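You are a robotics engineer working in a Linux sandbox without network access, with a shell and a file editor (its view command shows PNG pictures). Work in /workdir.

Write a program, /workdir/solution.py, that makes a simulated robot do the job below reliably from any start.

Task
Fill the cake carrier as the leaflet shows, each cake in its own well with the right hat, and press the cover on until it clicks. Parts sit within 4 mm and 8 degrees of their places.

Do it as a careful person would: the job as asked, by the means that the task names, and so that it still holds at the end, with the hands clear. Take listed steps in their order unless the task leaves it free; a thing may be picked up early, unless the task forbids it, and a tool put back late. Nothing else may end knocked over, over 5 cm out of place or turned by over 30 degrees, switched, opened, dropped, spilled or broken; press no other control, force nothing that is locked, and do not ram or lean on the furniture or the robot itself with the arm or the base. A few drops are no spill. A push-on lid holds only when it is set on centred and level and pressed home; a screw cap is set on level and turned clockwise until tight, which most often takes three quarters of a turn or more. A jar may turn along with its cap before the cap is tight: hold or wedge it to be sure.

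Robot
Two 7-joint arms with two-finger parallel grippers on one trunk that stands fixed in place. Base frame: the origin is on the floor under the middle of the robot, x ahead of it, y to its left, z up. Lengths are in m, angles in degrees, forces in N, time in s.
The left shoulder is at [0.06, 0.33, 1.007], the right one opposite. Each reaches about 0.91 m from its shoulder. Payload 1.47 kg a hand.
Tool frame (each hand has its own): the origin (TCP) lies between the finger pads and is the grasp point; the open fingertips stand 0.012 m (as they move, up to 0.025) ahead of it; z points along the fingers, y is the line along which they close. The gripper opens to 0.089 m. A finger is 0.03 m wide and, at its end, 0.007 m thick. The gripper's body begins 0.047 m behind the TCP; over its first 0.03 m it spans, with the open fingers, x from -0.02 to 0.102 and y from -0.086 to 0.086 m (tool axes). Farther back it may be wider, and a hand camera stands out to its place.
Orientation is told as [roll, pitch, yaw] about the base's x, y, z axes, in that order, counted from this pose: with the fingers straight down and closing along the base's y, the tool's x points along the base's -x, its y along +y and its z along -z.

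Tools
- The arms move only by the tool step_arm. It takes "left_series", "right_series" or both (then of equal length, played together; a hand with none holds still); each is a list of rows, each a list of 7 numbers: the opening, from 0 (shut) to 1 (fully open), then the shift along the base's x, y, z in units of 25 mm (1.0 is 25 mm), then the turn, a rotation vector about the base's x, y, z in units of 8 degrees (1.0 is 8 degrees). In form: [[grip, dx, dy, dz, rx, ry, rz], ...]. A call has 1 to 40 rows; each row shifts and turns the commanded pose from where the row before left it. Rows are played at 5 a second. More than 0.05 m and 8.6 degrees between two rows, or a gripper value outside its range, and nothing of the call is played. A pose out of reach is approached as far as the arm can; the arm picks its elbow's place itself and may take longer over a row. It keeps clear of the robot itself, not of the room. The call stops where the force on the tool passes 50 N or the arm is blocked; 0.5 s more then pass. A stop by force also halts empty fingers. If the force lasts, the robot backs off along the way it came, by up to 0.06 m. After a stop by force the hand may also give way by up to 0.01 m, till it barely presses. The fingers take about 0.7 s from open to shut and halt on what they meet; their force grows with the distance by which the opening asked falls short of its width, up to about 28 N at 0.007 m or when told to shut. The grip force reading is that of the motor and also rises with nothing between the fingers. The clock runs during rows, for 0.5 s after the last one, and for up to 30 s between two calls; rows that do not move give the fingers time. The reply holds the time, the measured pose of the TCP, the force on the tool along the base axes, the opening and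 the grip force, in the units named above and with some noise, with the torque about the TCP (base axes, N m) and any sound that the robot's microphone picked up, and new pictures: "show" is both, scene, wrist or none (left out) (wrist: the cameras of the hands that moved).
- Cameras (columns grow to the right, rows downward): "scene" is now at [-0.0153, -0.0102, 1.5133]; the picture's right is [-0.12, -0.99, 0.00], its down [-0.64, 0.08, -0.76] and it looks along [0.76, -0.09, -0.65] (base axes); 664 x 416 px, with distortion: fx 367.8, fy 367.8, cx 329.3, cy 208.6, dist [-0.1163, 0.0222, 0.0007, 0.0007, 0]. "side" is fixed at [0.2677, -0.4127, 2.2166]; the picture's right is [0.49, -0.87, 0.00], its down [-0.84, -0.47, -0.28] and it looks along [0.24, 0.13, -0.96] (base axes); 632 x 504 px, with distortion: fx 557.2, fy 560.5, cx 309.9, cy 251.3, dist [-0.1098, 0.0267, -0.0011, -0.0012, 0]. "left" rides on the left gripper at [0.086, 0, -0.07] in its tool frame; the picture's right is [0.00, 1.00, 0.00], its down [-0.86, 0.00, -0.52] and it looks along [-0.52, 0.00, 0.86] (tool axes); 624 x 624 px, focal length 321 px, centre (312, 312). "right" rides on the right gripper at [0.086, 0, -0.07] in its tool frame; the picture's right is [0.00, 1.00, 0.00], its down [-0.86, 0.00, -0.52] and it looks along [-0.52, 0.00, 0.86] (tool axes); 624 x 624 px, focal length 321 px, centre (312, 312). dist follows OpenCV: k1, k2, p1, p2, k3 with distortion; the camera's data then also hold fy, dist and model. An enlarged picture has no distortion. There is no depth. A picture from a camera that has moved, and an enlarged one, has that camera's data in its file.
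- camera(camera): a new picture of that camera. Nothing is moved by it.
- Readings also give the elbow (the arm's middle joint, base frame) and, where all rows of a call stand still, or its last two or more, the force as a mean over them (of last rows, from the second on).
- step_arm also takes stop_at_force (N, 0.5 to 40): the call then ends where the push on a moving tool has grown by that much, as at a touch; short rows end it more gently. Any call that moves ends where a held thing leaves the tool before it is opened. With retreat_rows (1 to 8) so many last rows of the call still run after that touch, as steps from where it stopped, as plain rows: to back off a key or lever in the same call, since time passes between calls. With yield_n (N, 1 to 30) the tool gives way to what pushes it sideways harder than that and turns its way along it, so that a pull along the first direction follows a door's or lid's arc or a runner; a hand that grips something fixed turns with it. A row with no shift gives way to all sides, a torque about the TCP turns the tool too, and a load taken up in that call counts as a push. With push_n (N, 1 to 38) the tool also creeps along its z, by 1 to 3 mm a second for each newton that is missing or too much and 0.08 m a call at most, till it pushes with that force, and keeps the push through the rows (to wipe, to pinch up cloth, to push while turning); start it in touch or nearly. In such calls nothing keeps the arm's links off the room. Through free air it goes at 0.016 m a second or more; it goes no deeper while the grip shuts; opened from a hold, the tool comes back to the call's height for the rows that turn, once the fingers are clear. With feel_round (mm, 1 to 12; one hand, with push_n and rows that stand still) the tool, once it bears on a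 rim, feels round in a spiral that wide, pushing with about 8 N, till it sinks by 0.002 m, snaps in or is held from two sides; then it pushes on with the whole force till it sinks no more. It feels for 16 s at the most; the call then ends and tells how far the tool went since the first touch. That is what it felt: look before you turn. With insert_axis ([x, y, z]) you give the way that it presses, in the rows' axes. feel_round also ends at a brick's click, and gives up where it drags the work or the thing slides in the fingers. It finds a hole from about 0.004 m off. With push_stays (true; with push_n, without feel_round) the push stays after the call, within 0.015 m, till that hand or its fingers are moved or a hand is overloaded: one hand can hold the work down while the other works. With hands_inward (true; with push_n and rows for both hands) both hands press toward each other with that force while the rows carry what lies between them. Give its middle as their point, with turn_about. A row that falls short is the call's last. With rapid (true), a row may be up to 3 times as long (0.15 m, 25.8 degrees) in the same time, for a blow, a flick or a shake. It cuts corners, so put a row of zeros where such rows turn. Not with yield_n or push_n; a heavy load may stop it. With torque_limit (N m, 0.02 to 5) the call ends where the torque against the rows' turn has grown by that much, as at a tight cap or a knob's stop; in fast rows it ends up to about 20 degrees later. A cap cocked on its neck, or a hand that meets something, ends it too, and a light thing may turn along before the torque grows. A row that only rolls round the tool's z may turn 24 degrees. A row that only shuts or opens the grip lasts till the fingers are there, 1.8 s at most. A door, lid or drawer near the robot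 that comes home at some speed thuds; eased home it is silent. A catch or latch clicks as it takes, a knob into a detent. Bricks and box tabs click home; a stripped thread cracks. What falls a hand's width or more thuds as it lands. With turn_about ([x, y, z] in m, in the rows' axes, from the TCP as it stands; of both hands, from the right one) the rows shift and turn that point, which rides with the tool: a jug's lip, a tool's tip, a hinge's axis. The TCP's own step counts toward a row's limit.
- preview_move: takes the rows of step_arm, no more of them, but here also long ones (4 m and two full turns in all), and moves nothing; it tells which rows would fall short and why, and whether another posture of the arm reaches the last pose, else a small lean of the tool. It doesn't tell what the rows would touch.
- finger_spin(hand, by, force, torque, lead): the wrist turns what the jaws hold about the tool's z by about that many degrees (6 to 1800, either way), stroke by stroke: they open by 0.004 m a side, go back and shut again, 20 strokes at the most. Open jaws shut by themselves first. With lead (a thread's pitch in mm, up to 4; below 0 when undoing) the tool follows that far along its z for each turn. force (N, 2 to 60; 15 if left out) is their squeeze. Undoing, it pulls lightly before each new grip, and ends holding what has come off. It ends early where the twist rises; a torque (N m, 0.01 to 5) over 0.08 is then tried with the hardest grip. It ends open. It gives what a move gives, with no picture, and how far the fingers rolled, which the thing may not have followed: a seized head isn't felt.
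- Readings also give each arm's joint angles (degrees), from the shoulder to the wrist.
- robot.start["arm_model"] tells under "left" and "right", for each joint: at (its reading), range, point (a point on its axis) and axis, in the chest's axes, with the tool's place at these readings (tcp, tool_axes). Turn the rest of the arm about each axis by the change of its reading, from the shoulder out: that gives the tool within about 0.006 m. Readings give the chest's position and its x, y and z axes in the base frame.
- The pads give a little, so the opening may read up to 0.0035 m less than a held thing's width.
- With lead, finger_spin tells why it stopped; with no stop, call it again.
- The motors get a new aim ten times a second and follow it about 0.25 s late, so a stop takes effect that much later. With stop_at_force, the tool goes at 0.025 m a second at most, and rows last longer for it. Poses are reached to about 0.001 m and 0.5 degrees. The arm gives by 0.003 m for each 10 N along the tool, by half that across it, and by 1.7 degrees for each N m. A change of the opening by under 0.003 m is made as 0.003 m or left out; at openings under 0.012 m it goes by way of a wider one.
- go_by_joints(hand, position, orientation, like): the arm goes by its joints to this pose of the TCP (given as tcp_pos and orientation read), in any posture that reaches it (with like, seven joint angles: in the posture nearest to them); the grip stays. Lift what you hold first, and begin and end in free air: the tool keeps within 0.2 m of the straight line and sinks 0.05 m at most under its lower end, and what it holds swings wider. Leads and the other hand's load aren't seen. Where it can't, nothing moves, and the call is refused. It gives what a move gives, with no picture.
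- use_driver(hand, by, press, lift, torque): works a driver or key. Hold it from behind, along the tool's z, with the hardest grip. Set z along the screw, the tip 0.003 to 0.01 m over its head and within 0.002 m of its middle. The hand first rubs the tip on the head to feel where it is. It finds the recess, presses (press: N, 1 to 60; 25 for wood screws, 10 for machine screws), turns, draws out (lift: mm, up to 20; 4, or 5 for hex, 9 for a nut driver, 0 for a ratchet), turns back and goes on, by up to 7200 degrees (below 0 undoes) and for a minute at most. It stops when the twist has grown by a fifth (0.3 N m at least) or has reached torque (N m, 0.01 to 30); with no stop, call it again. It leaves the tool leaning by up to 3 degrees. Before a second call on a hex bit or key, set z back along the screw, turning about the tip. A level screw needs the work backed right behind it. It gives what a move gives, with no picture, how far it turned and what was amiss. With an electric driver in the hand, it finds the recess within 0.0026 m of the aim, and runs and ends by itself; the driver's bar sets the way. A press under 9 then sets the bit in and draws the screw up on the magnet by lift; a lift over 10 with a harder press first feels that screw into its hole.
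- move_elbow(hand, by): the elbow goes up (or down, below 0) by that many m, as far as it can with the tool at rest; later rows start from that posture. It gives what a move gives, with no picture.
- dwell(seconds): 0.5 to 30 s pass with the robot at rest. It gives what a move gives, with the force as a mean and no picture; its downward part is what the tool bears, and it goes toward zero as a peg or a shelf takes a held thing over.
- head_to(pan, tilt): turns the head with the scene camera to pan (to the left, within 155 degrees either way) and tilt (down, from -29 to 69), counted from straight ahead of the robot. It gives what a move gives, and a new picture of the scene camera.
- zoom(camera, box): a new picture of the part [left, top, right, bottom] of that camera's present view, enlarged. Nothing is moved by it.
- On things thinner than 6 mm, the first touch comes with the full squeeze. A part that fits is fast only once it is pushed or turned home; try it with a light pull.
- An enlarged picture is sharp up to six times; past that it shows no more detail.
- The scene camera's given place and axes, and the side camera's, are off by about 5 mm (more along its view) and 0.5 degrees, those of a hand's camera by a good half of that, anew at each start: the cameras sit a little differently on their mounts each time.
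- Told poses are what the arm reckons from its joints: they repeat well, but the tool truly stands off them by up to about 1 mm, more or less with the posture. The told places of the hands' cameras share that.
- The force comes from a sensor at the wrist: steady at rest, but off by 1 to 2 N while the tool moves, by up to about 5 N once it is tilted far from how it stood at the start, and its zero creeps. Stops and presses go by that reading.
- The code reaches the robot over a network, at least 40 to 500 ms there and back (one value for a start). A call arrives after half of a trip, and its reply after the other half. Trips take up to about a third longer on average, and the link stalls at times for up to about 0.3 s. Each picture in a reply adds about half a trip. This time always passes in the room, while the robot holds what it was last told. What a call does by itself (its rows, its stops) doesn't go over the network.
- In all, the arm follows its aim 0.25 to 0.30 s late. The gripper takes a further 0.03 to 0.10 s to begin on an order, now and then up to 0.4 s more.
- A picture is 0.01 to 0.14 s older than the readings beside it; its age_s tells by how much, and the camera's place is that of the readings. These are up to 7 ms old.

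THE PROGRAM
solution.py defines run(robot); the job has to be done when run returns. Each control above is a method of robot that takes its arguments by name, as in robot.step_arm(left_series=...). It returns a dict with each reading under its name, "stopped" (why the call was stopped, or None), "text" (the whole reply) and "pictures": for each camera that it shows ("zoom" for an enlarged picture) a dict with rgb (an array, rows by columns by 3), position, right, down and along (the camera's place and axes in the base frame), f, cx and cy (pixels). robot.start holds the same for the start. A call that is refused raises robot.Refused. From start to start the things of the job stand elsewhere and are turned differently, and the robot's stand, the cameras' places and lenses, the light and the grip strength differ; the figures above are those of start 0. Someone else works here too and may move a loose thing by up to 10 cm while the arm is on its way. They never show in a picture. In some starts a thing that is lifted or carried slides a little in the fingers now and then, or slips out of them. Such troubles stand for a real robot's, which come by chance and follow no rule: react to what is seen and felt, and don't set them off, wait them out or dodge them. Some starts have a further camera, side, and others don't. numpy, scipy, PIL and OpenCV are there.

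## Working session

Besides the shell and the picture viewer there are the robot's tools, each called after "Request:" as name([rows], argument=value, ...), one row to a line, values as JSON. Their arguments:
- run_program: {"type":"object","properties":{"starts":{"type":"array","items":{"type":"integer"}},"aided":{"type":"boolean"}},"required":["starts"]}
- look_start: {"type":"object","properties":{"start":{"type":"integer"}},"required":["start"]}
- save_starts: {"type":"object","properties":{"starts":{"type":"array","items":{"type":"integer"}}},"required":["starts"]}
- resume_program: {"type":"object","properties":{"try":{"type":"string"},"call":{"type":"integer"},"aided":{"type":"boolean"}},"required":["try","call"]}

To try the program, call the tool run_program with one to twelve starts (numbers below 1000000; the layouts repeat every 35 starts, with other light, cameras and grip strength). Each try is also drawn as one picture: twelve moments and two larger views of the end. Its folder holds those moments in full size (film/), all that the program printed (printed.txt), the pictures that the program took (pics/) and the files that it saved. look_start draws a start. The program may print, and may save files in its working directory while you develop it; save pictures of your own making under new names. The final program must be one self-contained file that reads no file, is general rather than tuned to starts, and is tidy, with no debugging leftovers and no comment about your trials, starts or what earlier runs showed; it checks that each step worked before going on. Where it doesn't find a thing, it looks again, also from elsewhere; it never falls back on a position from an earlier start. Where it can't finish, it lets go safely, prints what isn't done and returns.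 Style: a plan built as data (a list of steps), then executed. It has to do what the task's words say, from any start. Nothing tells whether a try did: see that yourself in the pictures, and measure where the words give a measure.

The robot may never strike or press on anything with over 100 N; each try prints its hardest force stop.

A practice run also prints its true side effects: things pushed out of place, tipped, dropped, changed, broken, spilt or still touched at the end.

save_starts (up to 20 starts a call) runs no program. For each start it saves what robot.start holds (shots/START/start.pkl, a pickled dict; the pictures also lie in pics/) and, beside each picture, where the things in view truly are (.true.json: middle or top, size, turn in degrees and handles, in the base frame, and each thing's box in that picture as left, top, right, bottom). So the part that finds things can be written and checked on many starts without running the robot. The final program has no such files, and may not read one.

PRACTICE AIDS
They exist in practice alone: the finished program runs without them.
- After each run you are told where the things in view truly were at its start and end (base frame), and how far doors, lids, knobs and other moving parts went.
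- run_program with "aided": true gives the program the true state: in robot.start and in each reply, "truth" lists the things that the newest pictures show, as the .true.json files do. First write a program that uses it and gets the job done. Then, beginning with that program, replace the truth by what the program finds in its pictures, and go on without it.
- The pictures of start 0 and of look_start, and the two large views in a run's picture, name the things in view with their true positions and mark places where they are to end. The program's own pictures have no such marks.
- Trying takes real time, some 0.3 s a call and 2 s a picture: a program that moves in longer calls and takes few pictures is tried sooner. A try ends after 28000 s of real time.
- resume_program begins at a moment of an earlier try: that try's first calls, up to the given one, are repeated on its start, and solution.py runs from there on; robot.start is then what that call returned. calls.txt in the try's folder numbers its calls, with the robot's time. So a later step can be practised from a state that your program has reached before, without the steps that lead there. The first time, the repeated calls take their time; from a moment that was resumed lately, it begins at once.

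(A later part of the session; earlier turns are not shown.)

```bash
cd /workdir && cat src/a_geom.py src/b_view.py
```

```text
"""Fill a cake carrier as its leaflet shows and press the cover on.

Poses are 4 x 4 matrices in the base frame, lengths are in m and angles in degrees.
"""
import copy
import functools
import itertools
from dataclasses import dataclass, field, replace

import cv2
import numpy as np
from scipy.spatial.transform import Rotation

# ---------------------------------------------------------------- geometry

X, Y, Z = np.eye(3)
TABLE_Z = 0.74
FINGERS_DOWN = np.diag([-1.0, 1.0, -1.0, 1.0])


def frame(axes=np.eye(3), origin=(0, 0, 0)):
    pose = np.eye(4)
    pose[:3, :3], pose[:3, 3] = axes, origin
    return pose


def shift(x=0.0, y=0.0, z=0.0):
    return frame(origin=(x, y, z))


def turn(axis, degrees):
    return frame(Rotation.from_rotvec(np.asarray(axis) * degrees, degrees=True).as_matrix())


def planar(x, y, yaw, z=TABLE_Z):
    return shift(x, y, z) @ turn(Z, yaw)


@functools.cache
def symmetries(count):
    return np.array([turn(Z, 360 * k / count) for k in range(count)])


def apply(pose, points):
    """Points (n x 3) carried by one pose or by a stack of poses."""
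    return np.asarray(points, float) @ np.swapaxes(pose[..., :3, :3], -1, -2) + pose[..., None, :3, 3]


def inverse(pose):
    return np.linalg.inv(pose)


def norm(v):
    return np.linalg.norm(v, axis=-1)


def unit(v):
    return v / norm(v)[..., None]


def heading(v):
    return np.degrees(np.arctan2(v[1], v[0]))


def tilt(pose):
    return np.degrees(np.arccos(np.clip(pose[2, 2], -1, 1)))


def angle(a, b):
    """The turn between poses, or between a stack of poses and one."""
    trace = (a[..., :3, :3] * b[:3, :3]).sum((-1, -2))
    return np.degrees(np.arccos(np.clip((trace - 1) / 2, -1, 1)))


def squared(pose):
    """The pose turned about its own z till its y is level."""
    return planar(*pose[:2, 3], heading(pose[:, 2]), pose[2, 3]) @ turn(Y, tilt(pose))


def tool(yaw, lean):
    """The hand's turn with the fingers leaning towards yaw and its camera on the side of yaw."""
    return turn(Z, yaw) @ turn(Y, -lean) @ FINGERS_DOWN @ turn(Z, 180)


def grid(xs, ys, zs):
    return np.array(list(itertools.product(*map(np.atleast_1d, (xs, ys, zs)))), float)


def ring(radius, z, count=24):
    a = np.arange(count) * 2 * np.pi / count
    return np.stack([radius * np.cos(a), radius * np.sin(a), np.full(count, z)], 1)


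def outline(a, b, z, step=0.03):
    """Points round a rectangle with the half sides a and b."""
    xs, ys = (np.linspace(-h, h, int(2 * h / step) + 2) for h in (a, b))
    return np.vstack([grid(xs, (-b, b), z), grid((-a, a), ys[1:-1], z)])


# ---------------------------------------------------------------- pictures

# Ranges of log(red / green), of log(blue / green) and of brightness, and the softness of the first two.
COLOURS = {
    "wood": ((0.05, 0.4), (-0.7, -0.24), (60, 999), 0.07),
    "block": ((0.19, 0.32), (-0.6, -0.3), (90, 999), 0.035),
    "teal": ((-9, -0.25), (-0.42, 0.1), (20, 999), 0.12),
    "pale teal": ((-9, -0.08), (-0.45, 0.1), (20, 999), 0.06),
    "white": ((-0.1, 0.07), (-0.21, 0.12), (80, 999), 0.04),
    "cream": ((-0.02, 0.135), (-0.45, -0.1), (110, 999), 0.03),
    "paper": ((0.02, 0.125), (-0.34, -0.17), (80, 999), 0.02),
    "dark": ((-9, 9), (-9, 9), (-99, 75), 0.1),
    "chocolate": ((0.1, 0.62), (-0.8, -0.1), (-99, 85), 0.06),
    "red velvet": ((0.72, 9), (-0.8, 0.25), (20, 999), 0.15),
    "lemon": ((0.0, 0.65), (-9, -0.68), (60, 999), 0.12),
    "gold": ((0.0, 0.65), (-9, -0.68), (60, 999), 0.12),
    "pink": ((0.3, 0.95), (-0.08, 0.6), (45, 999), 0.1),
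    "green": ((-9, -0.15), (-9, -0.42), (25, 999), 0.12),
    "blue": ((-9, -0.08), (0.15, 9), (25, 999), 0.1),
}


def within(value, limits, soft):
    return np.clip(np.minimum(value - limits[0], limits[1] - value) / (2 * soft) + 0.5, 0, 1)


def likeness(rgb, colour):
    """How well colours match a named one, from 0 to 1."""
    redness, blueness, brightness, soft = COLOURS[colour]
    r, g, b = np.moveaxis(rgb + 8, -1, 0)
    return (within(np.log(r / g), redness, soft) * within(np.log(b / g), blueness, soft)
            * within(np.maximum(np.maximum(r, g), b) - 8, brightness, 20))


def specks(rgb):
    """Where small dark spots lie on wood, from 0 to 1."""
    around = cv2.medianBlur(np.uint8(np.clip(rgb, 0, 255)), 9).astype(np.float32)
    depth = 1 - (rgb[..., 0] + 8) / (around[..., 0] + 8)
    return cv2.dilate(np.clip(depth * 5 - 0.75, 0, 1) * likeness(around, "wood"), np.ones((5, 5)))


def wood_gains(picture):
    """The gains that give the table top its standard colour."""
    pixels = np.asarray(picture["rgb"], np.float32)[::4, ::4].reshape(-1, 3)
    pixels = pixels[pixels[:, 1] > 60]
    warmth = (pixels[:, 0] - pixels[:, 2]) / (pixels[:, 0] + pixels[:, 2])
    level = np.percentile(warmth, 88)
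    for _ in range(4):
        wood = np.abs(warmth - level) < 0.05
        level = np.median(warmth[wood])
    return np.float32((170, 142, 92)) / np.median(pixels[wood], 0)


def sample(image, pixels):
    at = np.clip(pixels - 0.5, -10, 5000).astype(np.float32)
    return cv2.remap(image, at[..., 0], at[..., 1], cv2.INTER_LINEAR)


class View:
    """A colour-corrected picture with its camera and a mask of where it shows the room."""

    def __init__(self, picture, gains):
        self.rgb = np.asarray(picture["rgb"], np.float32) * gains
        axes = np.array([picture[name] for name in ("right", "down", "along")]).T
        self.pose = frame(axes, picture["position"])
        self.tool = None
        self.focal = np.array([picture["f"], picture.get("fy", picture["f"])])
        self.centre = np.array([picture["cx"], picture["cy"]])
        self.dist = picture.get("dist")
        self.open = np.ones(self.rgb.shape[:2], np.float32)
        self.maps = {}

    @property
    def eye(self):
        return self.pose[:3, 3]

    def project(self, points):
        local = (points - self.eye) @ self.pose[:3, :3]
        xy = local[..., :2] / np.maximum(local[..., 2:], 1e-4)
        if self.dist is not None:
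            r2 = np.minimum((xy ** 2).sum(-1, keepdims=True), 2.0)
            xy = xy * (1 + self.dist[0] * r2 + self.dist[1] * r2 ** 2)
        return xy * self.focal + self.centre

    def copy(self):
        twin = copy.copy(self)
        twin.open = self.open.copy()
        return twin

    def hide(self, points):
        """Mask out what a convex body covers."""
        pixels = np.clip(self.project(points), -3000, 3000).astype(np.int32)
        cv2.fillConvexPoly(self.open, cv2.convexHull(pixels), 0)

    def colour(self, name):
        if name not in self.maps:
            self.maps[name] = specks(self.rgb) if name == "speck" else likeness(self.rgb, name)
        return self.maps[name]


def sweep(views, probes, centre, half, cell, yaws):
    """Slide and turn probes (colour, weight, points) over the table; gives score, yaw and place for each cell."""
    reach = int(max(norm(points[:, :2]).max() for _, _, points in probes) / cell) + 2
    nx, ny = (2 * int(h / cell) + 1 for h in half)
    xs = centre[0] + (np.arange(nx + 2 * reach) - reach - nx // 2) * cell
    ys = centre[1] + (np.arange(ny + 2 * reach) - reach - ny // 2) * cell
    plane = np.stack([*np.meshgrid(xs, ys, indexing="ij"), np.zeros((len(xs), len(ys)))], -1)
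    probes = [(name, weight, points, np.round(points[:, 2] / cell) * cell) for name, weight, points in probes]
    layers = {}
    for z in {z for *_, heights in probes for z in heights}:
        pixels = [view.project(plane + Z * (TABLE_Z + z)) for view in views]
        seen = [sample(view.open, at) for view, at in zip(views, pixels)]
        for name in {name for name, *_, heights in probes if z in heights}:
            total = sum(sample(view.colour(name), at) * s for view, at, s in zip(views, pixels, seen))
            layers[name, z] = total / np.maximum(sum(seen), 1)
    best, best_yaw = np.full((nx, ny), -9, np.float32), np.zeros((nx, ny))
    for yaw in yaws:
        score = np.zeros((nx, ny), np.float32)
        for name, weight, points, heights in probes:
            cells = np.rint(apply(turn(Z, yaw), points)[:, :2] / cell).astype(int) + reach
            part = np.zeros_like(score)
            for (i, j), z in zip(cells, heights):
                part += layers[name, z][i:i + nx, j:j + ny]
            score += part * (weight / len(points))
        best_yaw[score > best] = yaw
        best = np.maximum(best, score)
    return best, best_yaw, plane[reach:-reach, reach:-reach, :2]


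@dataclass
class Edge:
    """The border of a colour: the outline of convex points, or (with a side) a loop through them.

    With normals, only the stretches count whose surface faces the camera by more than the least cosine.
    """
    colour: str
    points: np.ndarray
    side: int = 0
    normals: np.ndarray = None
    least: float = 0.1

    def trace(self, view, pose):
        """Points along the border as the view shows it, and the picture's directions out of the colour."""
        placed = apply(pose, self.points)
        pixels = view.project(placed)
        a = np.arange(len(pixels)) if self.side else cv2.convexHull(np.float32(pixels), returnPoints=False)[:, 0]
        b = np.roll(a, -1)
        lengths = norm(pixels[b] - pixels[a]) + 1e-9
        if self.normals is not None:
            facing = (unit(view.eye - placed) * (self.normals @ pose[:3, :3].T)).sum(1)
            lengths *= facing[a] + facing[b] > 2 * self.least
        ends = np.cumsum(lengths)
        count = int(min(ends[-1] / 3, 100))
        along = (np.arange(count) + 0.5) * ends[-1] / max(count, 1)
        k = np.searchsorted(ends, along)
        rest = ((ends[k] - along) / lengths[k])[:, None]
        way = (pixels[b] - pixels[a])[k] / lengths[k, None]
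        points = rest * self.points[a[k]] + (1 - rest) * self.points[b[k]]
        return points, way[:, ::-1] * (1, -1) * (self.side or 1)

    def match(self, view, pose, reach):
        """For each visible point: the point, its direction, where its border is (NaN if nowhere), metres a pixel."""
        points, out = self.trace(view, pose)
        pixels = view.project(apply(pose, points))
        if len(points):
            shown = sample(view.open, pixels[:, None] + out[:, None] * np.c_[[-2, 2]]).min(1) > 0.99
            points, out, pixels = points[shown], out[shown], pixels[shown]
        if not len(points):
            return None
        scale = norm(apply(pose, points) - view.eye) / view.focal[0]
        span = int(max(reach / scale.mean(), 2)) + 3
        offsets = np.arange(-span, span + 1.0)
        across = pixels[:, None] + out[:, None] * offsets[:, None]
        rgb, inside = sample(view.rgb, across), sample(view.colour(self.colour), across)
        falls = np.maximum(inside[:, :-4], inside[:, 1:-3]) - np.minimum(inside[:, 3:-1], inside[:, 4:])
        contrast = norm(rgb[:, 2:] - rgb[:, :-2])
        strength = np.sqrt(contrast[:, 1:-1]) * np.maximum(falls, 0) * (1 - 0.4 * np.abs(offsets[2:-2]) / span)
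        rows, best = np.arange(len(points)), strength.argmax(1)
        before, peak, after = (contrast[rows, best + i] for i in range(3))
        fine = np.clip((after - before) / np.maximum(2 * (2 * peak - before - after), 1e-3), -0.7, 0.7)
        found = np.where((falls[rows, best] > 0.25) & (peak > 8), offsets[best + 2] + fine, np.nan)
        return points, out, (pixels * out).sum(1) + found, scale


def fit(views, edges, pose, slack, reaches=(0.006, 0.004, 0.002, 0.001), axes=np.eye(3)):
    """Move a pose until its edges lie on those in the pictures; gives the pose and the share of edges found.

    slack says how far it may go: along three axes (m) and about them (degrees).
    """
    def moved(step):
        step = step * slack
        spin = Rotation.from_rotvec(axes @ step[3:], degrees=True).as_matrix()
        return frame(spin @ pose[:3, :3], pose[:3, 3] + axes @ step[:3])

    def misses(step):
        at = moved(step)
        return np.concatenate([((view.project(apply(at, points)) * out).sum(1) - border) * scale
                               for view, points, out, border, scale in matches])

    step, share = np.zeros(6), 0.0
    for reach in reaches:
        found = [(view, edge.match(view, moved(step), reach)) for view in views for edge in edges]
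        matches = [(view, *match) for view, match in found if match]
        if not matches:
            return pose, 0.0
        noise = np.concatenate([match[-1] for match in matches]) + 0.0003
        for tolerance in np.geomspace(reach, reach / 3, 4):
            miss = misses(step)
            good = np.isfinite(miss)
            slopes = np.stack([(misses(step + 0.01 * one) - miss) / 0.01 for one in np.eye(6)], 1)[good]
            weights = (1 / (1 + (miss / np.maximum(tolerance, noise / 2)) ** 2) ** 2 / noise ** 2)[good]
            normal = slopes.T * weights
            step -= np.linalg.solve(normal @ slopes + np.eye(6), normal @ miss[good] + step)
        share = np.sum(np.abs(np.nan_to_num(misses(step), nan=1.0)) < 1.2 * noise) / max(len(noise), 50)
    return moved(step), share
```

```bash
cd /workdir && cat src/c_things.py
```

```text
# ---------------------------------------------------------------- the things: shapes and looks

FLAVOURS = ("chocolate", "red velvet", "lemon")
HAT_COLOURS = ("pink", "green", "blue")
FLOOR = 0.004
WELLS = grid((-0.076, 0, 0.076), (-0.04, 0.04), 0)
CAKE_TOP = 0.046
BLOCK_TOP = 0.024
BLOCK_HOLES = grid(np.linspace(-0.12, 0.12, 6), 0, BLOCK_TOP)
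HAT_LYING = shift(0, 0, 0.0142) @ turn(Y, 103.3)
HAT_BAND = np.vstack([ring(0.0125, z, 48) for z in (0, 0.009)])
LEAFLET_SHEET = shift(0, 0, 0.0057) @ turn(Y, 30) @ frame(np.array([-Y, Z, -X]).T)
LEAFLET_PLAN = LEAFLET_SHEET @ shift(0.1265, 0.064, 0)
PLAN_SCALE = 0.55
LEVEL_SLACK = (0.004, 0.004, 0.0001, 0.02, 0.02, 2)
# The printed colours, as logarithms of their red, green and blue against the paper's.
INKS = {"chocolate": (-1.01, -1.1, -1.14), "red velvet": (-0.54, -1.03, -1.06), "lemon": (-0.11, -0.36, -0.87),
        "pink": (-0.48, -0.87, -0.67), "green": (-1.04, -0.67, -0.97), "blue": (-1.05, -0.81, -0.51)}


def corners(a, b, zs):
    return grid((-a, a), (-b, b), zs)


def radial(lift=0.0):
    return unit(ring(1, lift))


def cone_radius(z):
    return 0.0123 - (z - 0.009) * 0.341


def ball(centre, radius):
    return np.vstack([ring(radius * np.cos(a), radius * np.sin(a), 16) for a in np.linspace(-1.4, 1.4, 9)]) + centre


def box(a, b, bottom, top, x=0.0, y=0.0):
    return shift(x, y, (bottom + top) / 2), (a, b, (top - bottom) / 2), 0.0


def bead(z, radius):
    return shift(0, 0, z), (0, 0, 0), radius


@dataclass
class Shape:
    """What a kind of thing looks like, how it may rest on the table and what room it takes."""
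    edges: list
    rests: list
    turns: int
    boxes: list
    slack: tuple = LEVEL_SLACK
    squash: float = 0.0
    foot: np.ndarray = None
    tipped_edges: list = None


def base_shape(colour):
    rim = np.vstack([outline(0.1165, 0.081, 0.02), outline(0.122, 0.086, 0.004)])
    probes = [("teal", 1.6, rim), ("teal", -1.6, outline(0.136, 0.1, 0.004)),
              ("wood", -1.6, outline(0.09, 0.055, 0.004))]
    hull = np.vstack([corners(0.1254, 0.0894, (0, 0.005)), corners(0.118, 0.0823, 0.022)])
    walls = [box(0.003, 0.084, 0, 0.022, x=x) for x in (-0.117, 0.117)]
    walls += [box(0.12, 0.003, 0, 0.022, y=y) for y in (-0.081, 0.081)]
    return Shape([Edge("teal", hull)] * 2, [(np.eye(4), probes)], 2, walls + [box(0.126, 0.09, 0, FLOOR)])


def insert_shape(colour):
    plate = np.vstack([grid((-0.106, -0.038, 0.038, 0.106), np.linspace(-0.07, 0.07, 7), 0.016),
                       grid((-0.076, 0, 0.076), (-0.072, 0.072), 0.016)])
    holes = np.vstack([ring(0.014, 0.016, 6) + well for well in WELLS])
    probes = [("white", 1, plate), ("white", -0.7, holes), ("white", -0.3, outline(0.124, 0.088, 0.016))]
    edges = [Edge("white", ring(0.0244, z) + well, 1, radial() * way)
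             for well in WELLS for z, way in ((0.017, 1), (0.014, -1))]
    return Shape(edges + [Edge("white", corners(0.1142, 0.0782, (0.014, 0.017)))], [(np.eye(4), probes)], 2,
                 [box(0.114, 0.078, 0, 0.017), box(0.03, 0.007, 0.017, 0.042)])


def cover_shape(colour):
    bars = [(0.1211, 0.1234), (-0.0873, 0.0873)], [(-0.1234, 0.1234), (0.0847, 0.0873)]
    edges = [Edge("pale teal", grid(*bar, (0, 0.006)) * (way, way, 1)) for bar in bars for way in (1, -1)]
    probes = [("pale teal", 0.7, outline(0.122, 0.086, 0.003)), ("teal", -0.7, outline(0.108, 0.072, 0.003)),
              ("teal", 0.6, grid(np.linspace(-0.045, 0.045, 7), 0, 0.136)),
              ("teal", -0.4, outline(0.065, 0.025, 0.136))]
    return Shape(edges + [Edge("teal", corners(0.0494, 0.0077, (0.1305, 0.141)))] * 2, [(np.eye(4), probes)], 2,
                 [box(0.123, 0.087, 0, 0.112), box(0.05, 0.008, 0.112, 0.142)])


def cake_shape(colour):
    profile = [(0.021, 0), (0.0253, 0.026), (0.0259, 0.03), (0.0244, 0.034), (0.019, 0.037)]
    body = np.vstack([ring(r, z, 32) for r, z in profile])
    hole = Edge("cream", ring(0.0023, 0.0431), 1, Z, 0.625)
    edges = [Edge(colour, body, 0, np.outer(body[:, 2] == 0, -Z), -0.15), hole, hole]
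    upright = [(colour, 1, ring(0.0228, 0.033, 16)), (colour, -0.5, ring(0.012, 0.042, 8)),
               ("cream", 0.4, ring(0.015, 0.042, 8)), (colour, -0.4, ring(0.038, 0.033, 16))]
    toppled = [(colour, 0.9, grid(0, (-0.017, 0, 0.017), (0.005, 0.016, 0.027))),
               ("cream", 0.3, grid(0, (-0.008, 0, 0.008), 0.043)),
               (colour, -0.6, np.vstack([grid(0, (-0.036, 0.036), (0, 0.03)), grid(0, 0, (-0.015, 0.046))]))]
    rests = [(shift(0, 0, FLOOR), upright), (shift(0, 0, 0.015) @ turn(Y, 33), upright),
             (shift(0, 0, 0.021) @ turn(Y, 81), toppled)]
    bun = shift(0, 0, 0.025), (0.0045, 0.0045, 0), 0.021
    return Shape(edges, rests, 0, [bun], (0.004, 0.004, 0.002, 6, 6, 6), 0.085, body, [Edge(colour, body), hole, hole])


def hat_shape(colour):
    flank = radial(0.341)
    stripes = ((0.009, 1), (0.016, -1), (0.0182, 1), (0.026, -1), (0.0282, 1))
    cone = np.vstack([ring(cone_radius(z), z) for z in (0.009, 0.039)])
    edges = [Edge(colour, ring(cone_radius(z) + 0.00013, z), -side, flank) for z, side in stripes]
    edges += [Edge(colour, cone, 0, np.vstack([flank, flank]), -0.15),
              Edge("white", ball(Z * 0.0439, 0.0041), 0, Z, -0.966), Edge("gold", HAT_BAND, 0, -Z, 0.4)]
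    body = np.vstack([grid(0, (-0.007, 0, 0.007), 0.014), grid(0, (-0.003, 0.003), 0.023), grid(0, 0, 0.033)])
    beside = np.vstack([grid(0, (-0.018, 0.018), (0.01, 0.02)), grid(0, (-0.012, 0.012), 0.035), grid(0, 0, -0.006)])
    lying = [(colour, 1.2, body), ("white", 0.3, grid(0, 0, 0.043)), (colour, -0.8, beside)]
    upright = [(colour, 1.2, ring(0.0095, 0.014, 8)), ("white", 0.3, grid(0, 0, 0.043)),
               (colour, -0.8, ring(0.024, 0.02, 8))]
    rests = [(HAT_LYING, lying), (shift(0, 0, 0.011) @ turn(Y, 62), lying), (shift(0, 0, 0.03), upright),
             (shift(0, 0, FLOOR + CAKE_TOP), upright)]
    beads = [bead(0.005, 0.0131), bead(0.021, 0.0085), bead(0.033, 0.005), bead(0.044, 0.0042), bead(-0.013, 0.003)]
    return Shape(edges, rests, 0, beads, (0.004, 0.004, 0.003, 15, 15, 15), foot=HAT_BAND)


def block_shape(colour):
    probes = [("block", 0.5, grid(np.linspace(-0.134, 0.134, 12), (-0.018, 0, 0.018), BLOCK_TOP)),
              ("block", -0.3, outline(0.152, 0.038, BLOCK_TOP, 0.02)), ("speck", 1, BLOCK_HOLES)]
    edges = [Edge("block", corners(0.14, 0.025, (0, BLOCK_TOP)))]
    edges += [Edge("wood", ring(0.0022, 0, 12) + hole, 1) for hole in BLOCK_HOLES]
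    return Shape(edges, [(np.eye(4), probes)], 1, [box(0.14, 0.025, 0, BLOCK_TOP)])


def sheet_shape(colour):
    probes = [("paper", 1, outline(0.122, 0.06, 0.004, 0.015)), ("paper", -1, outline(0.142, 0.08, 0.004, 0.015))]
    return Shape([Edge("paper", corners(0.129, 0.0665, 0.004))], [(np.eye(4), probes)], 2,
                 [box(0.135, 0.073, 0, 0.004)])


def leaflet_shape(colour):
    paper = apply(LEAFLET_SHEET, grid(np.linspace(-0.2, 0.2, 11), (0.005, 0.138), 0))
    around = np.vstack([grid(np.linspace(-0.2, 0.2, 11), -0.015, 0), grid((-0.225, 0.225), (0.02, 0.06, 0.1), 0)])
    probes = [("white", 0.6, paper), ("white", -0.6, apply(LEAFLET_SHEET, around)),
              ("teal", 0.6, apply(LEAFLET_PLAN, outline(0.066, 0.046, 0))),
              ("teal", -0.6, apply(LEAFLET_PLAN, outline(0.05, 0.03, 0)))]
    edges = [Edge("white", apply(LEAFLET_SHEET, grid((-0.21, 0.21), (0, 0.297), 0))),
             Edge("teal", apply(LEAFLET_PLAN, corners(0.0695, 0.0495, 0)))]
    sheet = LEAFLET_SHEET @ shift(0, 0.1485, -0.004), (0.21, 0.15, 0.006), 0.0
    return Shape(edges, [(np.eye(4), probes)], 1, [sheet, box(0.08, 0.21, 0, 0.03, x=0.075)],
                 (0.006, 0.006, 0.002, 0.3, 1, 3))


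SHAPES = {"base": base_shape, "insert": insert_shape, "cover": cover_shape, "cake": cake_shape, "hat": hat_shape,
          "block": block_shape, "sheet": sheet_shape, "leaflet": leaflet_shape}


class Thing:
    def __init__(self, kind, colour="", pose=None):
        self.kind, self.colour, self.pose = kind, colour, pose
        self.shape, self.share, self.wedged = SHAPES[kind](colour), 0.0, False

    def __str__(self):
        return f"{self.colour} {self.kind}".strip()

    @property
    def middle(self):
        return apply(self.pose, [Z * self.shape.boxes[0][0][2, 3]])[0]

    @property
    def radius(self):
        return norm(self.hull() - self.middle).max()

    def at(self, pose):
        return Thing(self.kind, self.colour, pose)

    def is_a(self, other):
        return (self.kind, self.colour) == (other.kind, other.colour)

    def is_over(self, base):
        points = apply(inverse(base.pose) @ self.pose, self.balls()[:, :3])
        return (np.abs(points[:, :2]) < (0.12, 0.084)).all(1).any()

    def boxes(self):
        return [(self.pose @ pose, half, pad) for pose, half, pad in self.shape.boxes]

    def balls(self):
        """Balls (x, y, z, radius) in the thing's own frame that mark out its room."""
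        parts = []
        for pose, half, pad in self.shape.boxes:
            points = apply(pose, grid(*(np.linspace(-h, h, int(np.ceil(2 * h / 0.03)) + 1) for h in half)))
            parts.append(np.c_[points, np.full(len(points), pad)])
        return np.vstack(parts)

    def hull(self):
        balls = self.balls()
        return apply(self.pose, (balls[:, None, :3] + (balls[:, None, 3:] + 0.001) * ball(0, 1)[::3]).reshape(-1, 3))

    def measure(self, views, slack=None):
        """Move the thing to where it fits the pictures best; gives the share of its edges that they show.

        A small thing that seems sunk into the table, or a hat just above it, is put on it along the line of sight.
        """
        shape = self.shape
        for reach in (0.008, 0.003):
            edges = shape.tipped_edges if shape.tipped_edges and tilt(self.pose) > 20 else shape.edges
            self.pose, self.share = fit(views, edges, self.pose, slack or shape.slack, np.geomspace(reach, 0.001, 4))
        if not shape.turns:
            self.pose = squared(self.pose)
            above = apply(self.pose, shape.foot)[:, 2].min() - TABLE_Z
            sight = self.pose[:3, 3] - views[-1].eye
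            if above < (0.003 if self.kind == "hat" else 0):
                self.pose = shift(*(-sight * above / sight[2])) @ self.pose
                self.share *= above > -0.012
        return self.share

    def odd_rests(self):
        """Ways in which the thing may lie on other things after a fall."""
        raised = [(shift(z=z) @ rest, probes) for rest, probes in self.shape.rests for z in (0, 0.018, 0.034, 0.05)]
        if not self.shape.turns:
            return [(rest @ turn(Y, tip), probes) for rest, probes in raised for tip in (0, -20, 30)]
        tips = [turn(axis, degrees) for axis in ring(1, 0, 8) for degrees in (7, 14, 21, 28)]
        return raised + [(shift(z=-apply(tip, self.balls()[:, :3])[:, 2].min()) @ tip, raised[0][1]) for tip in tips]

    def candidates(self, views, centre, half, count, rests=None):
        """The likeliest poses in a rectangle of the table, as (score, pose), best first."""
        small = self.shape.turns == 0
        cell, apart = (0.003, 0.025) if small else (0.004, 0.08)
        found = []
        for rest, probes in rests or self.shape.rests:
            yaws = np.arange(0, 360 / max(self.shape.turns, 1), 15 if small else 3)
            yaws = [0] if small and tilt(rest) < 1 else yaws
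            probes = [(colour, weight, apply(rest, points)) for colour, weight, points in probes]
            score, yaw, place = sweep(views, probes, centre, half, cell, yaws)
            for _ in range(count):
                best = np.unravel_index(score.argmax(), score.shape)
                found.append((score[best], planar(*place[best], yaw[best]) @ rest))
                score[norm(place - place[best]) < apart] = -9
        return sorted((one for one in found if one[0] > 0.4), key=lambda one: -one[0])


def find_table(view):
    """The table's frame: its origin in the middle of the near edge, its x away from the robot."""
    def rim(inset):
        return np.vstack([grid(inset, np.linspace(-0.58, 0.58, 30), 0),
                          grid(np.linspace(0.02, 0.45, 15), (inset - 0.6, 0.6 - inset), 0)])

    probes = [("wood", side, np.vstack([rim(side * 0.005), rim(side * 0.02)])) for side in (1, -1)]
    score, yaw, place = sweep([view], probes, (0.4, -0.05), (0.25, 0.3), 0.004, np.arange(-15, 15.1, 0.5))
    best = np.unravel_index(score.argmax(), score.shape)
    return planar(*place[best], yaw[best]), score[best]


def find(views, part, centre, half, count):
    """Up to count things like a part in a rectangle of the table, the surest first."""
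    rated = []
    for score, pose in part.candidates(views, centre, half, count + 1):
        thing = part.at(pose)
        rated.append((thing.measure(views) + score / 3, thing))
    found = []
    for _, thing in sorted(rated, key=lambda one: -one[0]):
        if all(norm(thing.middle - other.middle) > 0.02 for other in found):
            found.append(thing)
    return found[:count]


def read_leaflet(view, leaflet):
    """The flavour and the hat that the leaflet's view from above shows in each well, or None if it is unclear."""
    pose, share = fit([view], leaflet.shape.edges[1:], leaflet.pose, leaflet.shape.slack)

    def colours(points):
        return sample(view.rgb, view.project(apply(pose @ LEAFLET_PLAN, points * PLAN_SCALE))[None])[0] + 1

    def ink(well, radii, names):
        seen = np.log(colours(np.vstack([ring(r, 0) for r in radii]) + well).mean(0) / paper)
        name = min(names, key=lambda name: norm(seen - INKS[name]))
        return name if norm(seen - INKS[name]) < 0.3 else None

    paper = np.median(colours(grid((-0.038, 0.038), (-0.06, -0.04, 0.04, 0.06), 0)), 0)
    recipe = [(ink(well, (0.0215, 0.023), FLAVOURS), ink(well, (0.006, 0.008, 0.01), HAT_COLOURS)) for well in WELLS]
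    return recipe if share > 0.7 and all(map(all, recipe)) else None
```

```bash
cd /workdir && cat src/d_arm.py
```

```text
# ---------------------------------------------------------------- the robot's body and its motion

FULL_WIDTH = 0.0888
CAMERA_AT = np.array([0.086, 0.0, -0.07])
CAMERA_LEAN = 31.0
PADS_SEEN_OFF = np.array([0.00125, 0.0, -0.00205])


class Trouble(Exception):
    """A step went wrong and is worth another try."""


def tip_ahead(width):
    """How far the fingertips stand ahead of the TCP."""
    return np.sqrt(0.055 ** 2 - (width / 2 - 0.009) ** 2) - 0.030


@functools.cache
def hand_balls(width):
    """The gripper and its camera as balls (x, y, z, radius) in the tool frame."""
    tip, half = tip_ahead(width), width / 2
    tips = [(x, half + y, tip - 0.0015, 0.0015) for x in (-0.0135, 0.0135) for y in (0.0015, 0.0055)]
    pads = [(x, half + 0.0035, tip - back, 0.0035) for x in (-0.0115, 0, 0.0115) for back in (0.0035, 0.012)]
    shanks = [(x, half + 0.006, tip - back, 0.006) for x in (-0.009, 0.009) for back in (0.023, 0.035)]
    rib = [(x, half + 0.012, tip - 0.009, 0.002) for x in (-0.005, 0.005)]
    rib += [(0, half + 0.007, tip - back, 0.007) for back in (0.018, 0.03)]
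    side = np.array(tips + pads + shanks + rib + [
        (0, half + 0.014, tip - 0.048, 0.017), (0, half + 0.026, tip - 0.063, 0.019),
        (0, half / 2 + 0.031, tip / 2 - 0.077, 0.02), (0, 0.017, -0.067, 0.024),
        (0, 0.024, -0.095, 0.032), (0.086, 0.007, -0.076, 0.027), (0, 0.04, -0.17, 0.02)])
    middle = [(0.05, 0, -0.092, 0.019), (0, 0, -0.125, 0.044), (0, 0, -0.16, 0.044), (-0.04, 0, -0.1, 0.017)]
    back_box = [(-0.053, y, z, 0.004) for y in (-0.012, 0, 0.012) for z in (-0.085, -0.1, -0.115)]
    return np.vstack([side, side * (1, -1, 1, 1), middle, back_box])


def carried(pose, balls):
    return np.c_[apply(pose, balls[:, :3]), balls[:, 3]]


class Solids:
    """Obstacles, each a box (pose, half sides) padded by a radius."""

    def __init__(self, boxes):
        poses, halves, pads = zip(*boxes)
        self.into, self.half, self.pad = inverse(np.array(poses)), np.array(halves, float), np.array(pads)

    def distances(self, points, which=slice(None)):
        into = self.into[which].astype(np.float32)
        local = points.astype(np.float32) @ into[:, :3, :3].reshape(-1, 3).T + into[:, :3, 3].ravel()
        out = np.abs(local).reshape(len(points), -1, 3) - self.half[which].astype(np.float32)
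        x, y, z = out[..., 0], out[..., 1], out[..., 2]
        beyond = np.sqrt(np.maximum(x, 0) ** 2 + np.maximum(y, 0) ** 2 + np.maximum(z, 0) ** 2)
        return beyond + np.minimum(np.maximum(np.maximum(x, y), z), 0) - self.pad[which]

    def gap(self, points, radii):
        """The least clearance, up to 0.05, of each of n sets of balls (n x k x 3)."""
        if points.size > 60000 and len(points) > 1:
            return np.concatenate([self.gap(half, radii) for half in np.array_split(points, 2)])
        middles = points.mean(0)
        spread = norm(points - middles).max(0) + radii
        near = self.distances(middles) - spread[:, None] < 0.05
        gaps = np.full(len(points), 0.05)
        balls = near.any(1)
        if balls.any():
            each = self.distances(points[:, balls].reshape(-1, 3), near.any(0)).min(1)
            gaps = np.minimum(gaps, (each.reshape(len(points), -1) - radii[balls]).min(1))
        return gaps


def spins(axis, angles):
    return Rotation.from_rotvec(np.outer(angles, axis)).as_matrix()


class Arm:
    """Kinematics of one arm; joint angles are in radians."""

    UPPER = np.array([0.0525, 0, 0.293])
    FORE = np.array([-0.0775, 0, 0.3425])
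    HAND = np.array([-0.076, 0, 0.2468])
    FLIP = np.diag([-1.0, -1.0, 1.0])
    LINKS = [("shoulder", [(0, 0, -0.19, 0.055), (0, 0, -0.1, 0.055)]),
             ("upper", [(0, 0.085, 0, 0.055), (0, 0.08, 0.1, 0.055), (0, 0, 0.17, 0.055)]),
             ("elbow", [(0, 0, 0, 0.055), (0, 0.09, 0, 0.052), (-0.0775, 0.085, 0.06, 0.052),
                        (-0.0775, 0, 0.08, 0.05), (-0.0775, 0, 0.17, 0.05)]),
             ("fore", [(0, 0.04, -0.13, 0.045), (0, 0.075, -0.07, 0.04), (0, 0.075, 0, 0.045)]),
             ("wrist", [(0, 0, 0, 0.047), (-0.076, 0, -0.025, 0.047), (-0.076, 0, 0.02, 0.045),
                        (-0.076, 0, 0.07, 0.043)])]
    RADII = np.array([ball[3] for _, balls in LINKS for ball in balls])

    def __init__(self, start, name):
        model = start["arm_model"][name]
        self.name, self.side = name, 1 if name == "left" else -1
        self.limits = np.radians(np.array(model["range"]) + (6, -6))
        self.limits[1, 0] = np.radians(-62)
        self.shoulder = np.array(start["chest position"]) + model["point"][0]
        self.refused = np.zeros((0, 7))

    def frames(self, q):
        """Axes and origin of each link for a stack of postures."""
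        k, n = -self.side, len(q)
        shoulder = np.tile(self.shoulder, (n, 1))
        upper = spins(Z, k * q[:, 0]) @ spins(Y, q[:, 1])
        rolled = upper @ spins(Z, k * q[:, 2])
        elbow_at, elbow = shoulder + rolled @ self.UPPER, rolled @ spins(Y, q[:, 3])
        wrist_at, fore = elbow_at + elbow @ self.FORE, elbow @ spins(Z, k * q[:, 4])
        wrist = fore @ spins(Y, q[:, 5])
        return {"shoulder": (np.tile(np.eye(3), (n, 1, 1)), shoulder), "upper": (upper, shoulder),
                "elbow": (elbow, elbow_at), "fore": (fore, wrist_at), "wrist": (wrist, wrist_at),
                "tool": (wrist @ spins(Z, k * q[:, 6]) @ self.FLIP, wrist_at + wrist @ self.HAND)}

    def tool_pose(self, q):
        axes, origin = self.frames(q[None])["tool"]
        return frame(axes[0], origin[0])

    def solve(self, pose):
        """The postures that reach a pose, for each of a fine row of angles of the last joint."""
        k = -self.side
        q7 = np.radians(np.arange(-168, 169, 2.0))
        wrist = pose[:3, :3] @ self.FLIP @ spins(Z, -k * q7)
        span = pose[:3, 3] - wrist @ self.HAND - self.shoulder
        a, b = norm(self.UPPER), norm(self.FORE)
        cos_bend = (norm(span) ** 2 - a * a - b * b) / (2 * a * b)
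        fits = np.abs(cos_bend) < 0.99
        if not fits.any():
            return np.zeros((0, 7))
        q7, wrist, span = q7[fits], wrist[fits], unit(span[fits])
        q4 = np.arccos(cos_bend[fits]) + np.arctan2(*self.UPPER[::2]) - np.arctan2(*self.FORE[::2])
        bend = spins(Y, q4)
        own_span, own_fore = unit(self.UPPER + bend @ self.FORE), bend[:, :, 2]
        along = (own_span * own_fore).sum(1)
        own_out = own_fore - along[:, None] * own_span
        lean = (wrist[:, :, 1] * span).sum(1)
        across = wrist[:, :, 1] - lean[:, None] * span + 1e-12
        cos_swivel = -along * lean / (norm(own_out) * norm(across))
        sin_swivel = np.sqrt(np.clip(1 - cos_swivel ** 2, 0, 1))
        own = np.stack([own_span, unit(own_out), np.cross(own_span, unit(own_out))], -2)
        found = []
        for sign in (1, -1):
            out = cos_swivel[:, None] * unit(across) + sign * sin_swivel[:, None] * np.cross(span, unit(across))
            rolled = np.stack([span, out, np.cross(span, out)], -1) @ own
            rest = np.swapaxes(rolled @ bend, 1, 2) @ wrist
            q5, q6 = np.arctan2(-rest[:, 0, 1], rest[:, 1, 1]), np.arctan2(-rest[:, 2, 0], rest[:, 2, 2])
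            for way in (1, -1):
                q1 = np.arctan2(way * rolled[:, 1, 2], way * rolled[:, 0, 2])
                q2 = way * np.arccos(np.clip(rolled[:, 2, 2], -1, 1))
                q3 = np.arctan2(way * rolled[:, 2, 1], -way * rolled[:, 2, 0])
                found.append(np.stack([k * q1, q2, k * q3, q4, k * q5, q6, q7], 1)[sin_swivel > 0])
        q = np.vstack(found)
        return q[((q > self.limits[:, 0]) & (q < self.limits[:, 1])).all(1)]

    def strain(self, q):
        """How awkward postures are: twisted, or near a limit, a singularity or one that the robot has refused."""
        spare = np.minimum(q - self.limits[:, 0], self.limits[:, 1] - q)
        return (q ** 2 @ (0.25, 0.05, 0.4, 0, 0.12, 0, 0.03) + np.exp(-spare / 0.1).sum(1)
                + 0.5 * np.exp(-(q[:, 5] / 0.2) ** 2) + np.exp(-(q[:, 3] - 0.5) / 0.15)
                + 3 * np.exp(-2 * norm(q[:, None] - self.refused) ** 2).sum(1))

    def overreach(self, point):
        """The cost of working far over on the other arm's side."""
        return 4 * max(-self.side * point[1] - 0.12, 0)

    def balls(self, q, tool_balls):
        frames = self.frames(q)
        parts = [(name, np.array(balls)[:, :3] * (1, self.side, 1)) for name, balls in self.LINKS]
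        points = [at @ np.swapaxes(frames[name][0], 1, 2) + frames[name][1][:, None]
                  for name, at in parts + [("tool", tool_balls[:, :3])]]
        return np.concatenate(points, 1), np.concatenate([self.RADII, tool_balls[:, 3]])

    def boxes(self, q, opening, berth, drop=0.0):
        """The arm as an obstacle with a berth round it, while it goes down by drop."""
        points, radii = self.balls(q[None], hand_balls(opening))
        return [(shift(*point - Z * drop / 2), Z * drop / 2, radius + berth) for point, radius in zip(points[0], radii)]

    def gap(self, q, tool_balls, solids, bare=False):
        """The clearance of each posture from itself and from the obstacles; bare leaves the tool out of the latter."""
        points, radii = self.balls(q, tool_balls)
        moving = slice(2, len(self.RADII) if bare else None)
        gaps = solids.gap(points[:, moving], radii[moving] + 0.012)
        for inner, outer, margin in ((slice(0, 5), slice(10, None), 0.025), (slice(5, 11), slice(17, None), 0.01)):
            apart = norm(points[:, inner, None] - points[:, None, outer]) - radii[inner, None] - radii[outer]
            gaps = np.minimum(gaps, apart.min((1, 2)) - margin)
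        return gaps

    def posture(self, pose, tool_balls, solids, near=None, pull=0.1, bare=False):
        """The easiest free posture for a pose and its cost, which is infinite where there is none."""
        q = self.solve(pose)
        cost = self.strain(q) + (0 if near is None else pull * ((q - near) ** 2).sum(1))
        order = np.argsort(cost)
        for batch in (order[:12], order[12::3]):
            if len(batch):
                gaps = self.gap(q[batch], tool_balls, solids, bare)
                if gaps.max() > 0:
                    total = np.where(gaps > 0, cost[batch] + 0.5 * np.exp(-np.abs(gaps) / 0.015), np.inf)
                    return q[batch[total.argmin()]], total.min()
        return None, np.inf

    def length(self, path):
        """How far the tool and the joints travel through some postures; the tool's ups and downs count double."""
        steps = np.vstack([np.linspace(a, b, 8) for a, b in zip(path, path[1:])])
        places = self.frames(steps)["tool"][1] * (1, 1, 2)
        return norm(np.diff(places, axis=0)).sum() + 0.05 * norm(np.diff(steps, axis=0)).sum()

    def route(self, start, goal, tool_balls, solids, ease=0.0):
        """Postures that lead to the goal along free, straight lines in joint space, by a slim margin if need be."""
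        ends = np.minimum(self.gap(np.array([start, goal]), tool_balls, solids), 0.004) - 0.002
        chance = np.random.default_rng(0)

        def free(a, b, margin=0.002):
            steps = np.linspace(a, b, int(np.abs(b - a).max() / 0.05) + 3)
            least = (ends + 0.04 * np.abs(steps[:, None] - (start, goal)).max(2)).min(1)
            return (self.gap(steps, tool_balls, solids) > np.minimum(least, margin) - ease).all()

        def tightened(*vias):
            path = np.array([start, *vias, goal])
            for k in chance.integers(1, len(path) - 1, 200):
                bent = path.copy()
                bent[k] += chance.uniform(0, 0.3) * (path[[k - 1, k + 1]].mean(0) - path[k])
                bent[k] = np.clip(bent[k] + chance.normal(0, 0.08, 7), *self.limits.T)
                if self.length(bent) < self.length(path) and all(free(bent[k], path[k + i], 0.012) for i in (-1, 1)):
                    path = bent
            return list(path[1:])

        if free(start, goal):
            return [goal]
        from_start, from_goal = [], []
        for spread in np.linspace(0.1, 0.9, 300):
            via = start + chance.uniform() * (goal - start) + chance.normal(0, spread, 7) - 0.2 * np.eye(7)[1]
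            via = np.clip(via, *self.limits.T)
            if self.gap(via[None], tool_balls, solids)[0] < 0.005 - ease:
                continue
            first, last = free(start, via), free(via, goal)
            if first and last:
                return tightened(via)
            pairs = [(via, b) for b in from_goal[-4:] if first] + [(a, via) for a in from_start[-4:] if last]
            for a, b in pairs:
                if free(a, b):
                    return tightened(a, b)
            from_start += [via] * int(first)
            from_goal += [via] * int(last)
        if ease < 0.01:
            return self.route(start, goal, tool_balls, solids, ease + 0.004)
        raise Trouble(f"no free way for the {self.name} arm")


class Hand(Arm):
    """One arm with its gripper and its camera, as it is driven."""

    def __init__(self, robot, name, hands):
        super().__init__(robot.start, name)
        self.robot, self.hands, self.reply = robot, hands, robot.start
        self.aim, self.opening = self.pose, FULL_WIDTH
        self.gains = np.ones(3, np.float32)
        self.mount = self.told_mount = inverse(self.pose) @ View(robot.start["pictures"][name], self.gains).pose
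        self.home = self.joints

    def read(self, what):
        return np.array(self.reply[f"{self.name}_{what}"], float)

    @property
    def pose(self):
        axes = Rotation.from_euler("xyz", self.read("orientation"), degrees=True).as_matrix()
        return frame(axes, self.read("tcp_pos")) @ FINGERS_DOWN

    @property
    def joints(self):
        return np.radians(self.read("joint angles"))

    @property
    def parked(self):
        return norm(self.pose[:3, 3] - self.tool_pose(self.home)[:3, 3]) < 0.015

    def took(self, reply, aim):
        """Take note of the reply to a move; tells whether that ended without a stop, which halts both hands."""
        self.aim = aim
        for hand in self.hands.values():
            hand.reply = reply
            hand.aim = hand.pose if reply["stopped"] else hand.aim
        return not reply["stopped"]

    def go(self, q, splits=4):
        """Go to a posture by the joints, in halves where the way is bent or is refused."""
        pose, half_way = self.tool_pose(q), (self.joints + q) / 2
        sag = self.tool_pose(half_way)[:3, 3] - (pose[:3, 3] + self.pose[:3, 3]) / 2
        if not splits or (norm(sag) < 0.08 and sag[2] > -0.03):
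            angles = Rotation.from_matrix((pose @ FINGERS_DOWN)[:3, :3]).as_euler("xyz", degrees=True)
            try:
                reply = self.robot.go_by_joints(hand=self.name, position=pose[:3, 3].tolist(),
                                                orientation=angles.tolist(), like=np.degrees(q).tolist())
            except self.robot.Refused as why:
                if not splits:
                    self.refused = np.vstack([self.refused, q])
                    raise Trouble(f"the {self.name} arm refused a move: {why}")
            else:
                if not self.took(reply, pose):
                    raise Trouble(f"the {self.name} arm {reply['stopped']}")
                return
        self.go(half_way, splits - 1)
        self.go(q, splits - 1)

    def line(self, pose, stride=0.02, rest=0, **options):
        """Move straight to a pose; tells whether the hand got there without a stop."""
        way = pose[:3, 3] - self.aim[:3, 3]
        twist = Rotation.from_matrix(pose[:3, :3] @ self.aim[:3, :3].T).as_rotvec(degrees=True)
        count = int(np.clip(np.ceil(max(norm(way) / stride, norm(twist) / 5)), 1, 40 - rest))
        grip = float(np.clip(self.opening / FULL_WIDTH, 0, 1))
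        rows = [[grip, *(way / count / 0.025).tolist(), *(twist / count / 8).tolist()]] * count
        rows += [[grip] + [0.0] * 6] * rest
        return self.took(self.robot.step_arm(**{f"{self.name}_series": rows}, **options), pose)

    def lower(self, pose, force):
        """Go down to a pose, slowly for the last stretch; gives the height at which a touch ended that."""
        if self.line(shift(z=0.03) @ pose, 0.005, rest=1, stop_at_force=force + 1):
            self.aim = self.pose
            self.line(pose, 0.0015, rest=1, stop_at_force=force)
        return self.pose[2, 3] - pose[2, 3]

    def lift(self, pose):
        """Withdraw to a pose, also if a load stirs in the fingers on the way."""
        for _ in range(4):
            if self.line(pose, 0.01):
                break

    def bear(self, force):
        """A small step up or down that brings the upward force on the tool nearer to this one."""
        step = np.clip(0.0004 * (self.read("contact_force")[2] - force), -0.005, 0.005)
        self.line(shift(z=step) @ self.aim, 0.002, rest=4)

    def bear_down(self, force):
        for _ in range(8):
            if self.read("contact_force")[2] < force - 4:
                self.bear(force)

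    def grip(self, opening):
        """Set the fingers to an opening and let them come to rest there; on a soft thing they may rebound."""
        if opening != self.opening:
            self.opening = opening
            for _ in range(5):
                if self.line(self.aim, rest=2):
                    break

    def view(self, picture):
        """A picture of this hand's camera, with the gripper masked out."""
        view = View(picture, self.gains)
        view.tool = view.pose @ inverse(self.told_mount)
        view.pose = view.tool @ self.mount
        half = self.read("width") / 2
        tip = tip_ahead(2 * half)
        pad = grid((-0.017, 0.017), (half - 0.001, half + 0.014), (tip + 0.001, tip - 0.05))
        knuckle = np.vstack([grid((-0.017, 0.022), (half + 0.001, half + 0.03), tip - 0.037),
                             grid((-0.017, 0.022), (0.012, 0.1), -0.058)])
        body = grid((-0.03, 0.027), (-0.1, 0.1), (-0.046, -0.06))
        for part in (pad, pad * (1, -1, 1), knuckle, knuckle * (1, -1, 1), body):
            view.hide(apply(view.tool, part))
        return view

    def picture(self):
        self.line(self.aim, show="wrist")
        return self.reply["pictures"][self.name]

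    def zoom(self, point, radius):
        self.line(self.aim)
        lens = self.robot.start["pictures"][self.name]
        local = apply(inverse(self.pose @ self.mount), [point])[0]
        centre, scale = np.array([lens["cx"], lens["cy"]]), lens["f"] / local[2]
        half = min(radius * scale, centre.min())
        middle = np.clip(centre + local[:2] * scale, half, 2 * centre - half)
        box = np.r_[middle - half, middle + half].tolist()
        return self.view(self.robot.zoom(camera=self.name, box=box)["pictures"]["zoom"])

    def calibrate(self, pictures):
        """Take the colour balance from the table and the camera's true place from the open fingers' outlines."""
        self.gains = np.mean([wood_gains(picture) for picture in pictures], 0)
        views = [View(picture, self.gains) for picture in pictures]
        for view in views:
            view.pose = self.told_mount
        half, tip = self.read("width") / 2, tip_ahead(self.read("width"))
        pad = np.array([(-0.015, 0, -0.034), (-0.015, 0, -0.0015), (-0.0135, 0, 0), (0.0135, 0, 0),
                        (0.015, 0.002, -0.0004), (0.015, 0.0072, -0.0004), (0.015, 0.0072, -0.016)])
        edges = [Edge("dark", (pad + (0, half, tip)) * (1, side, 1) + PADS_SEEN_OFF) for side in (1, -1)]
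        seen, _ = fit(views, edges, np.eye(4), (0.004,) * 3 + (0.3,) * 3, (0.01, 0.006, 0.003, 0.0015, 0.001))
        self.mount = inverse(seen) @ self.told_mount


def camera_pose(place, yaw, lean):
    """The tool pose that has the camera at a place, looking lean degrees off straight down towards yaw."""
    return shift(*place) @ tool(yaw, CAMERA_LEAN + lean) @ shift(*-CAMERA_AT)
```

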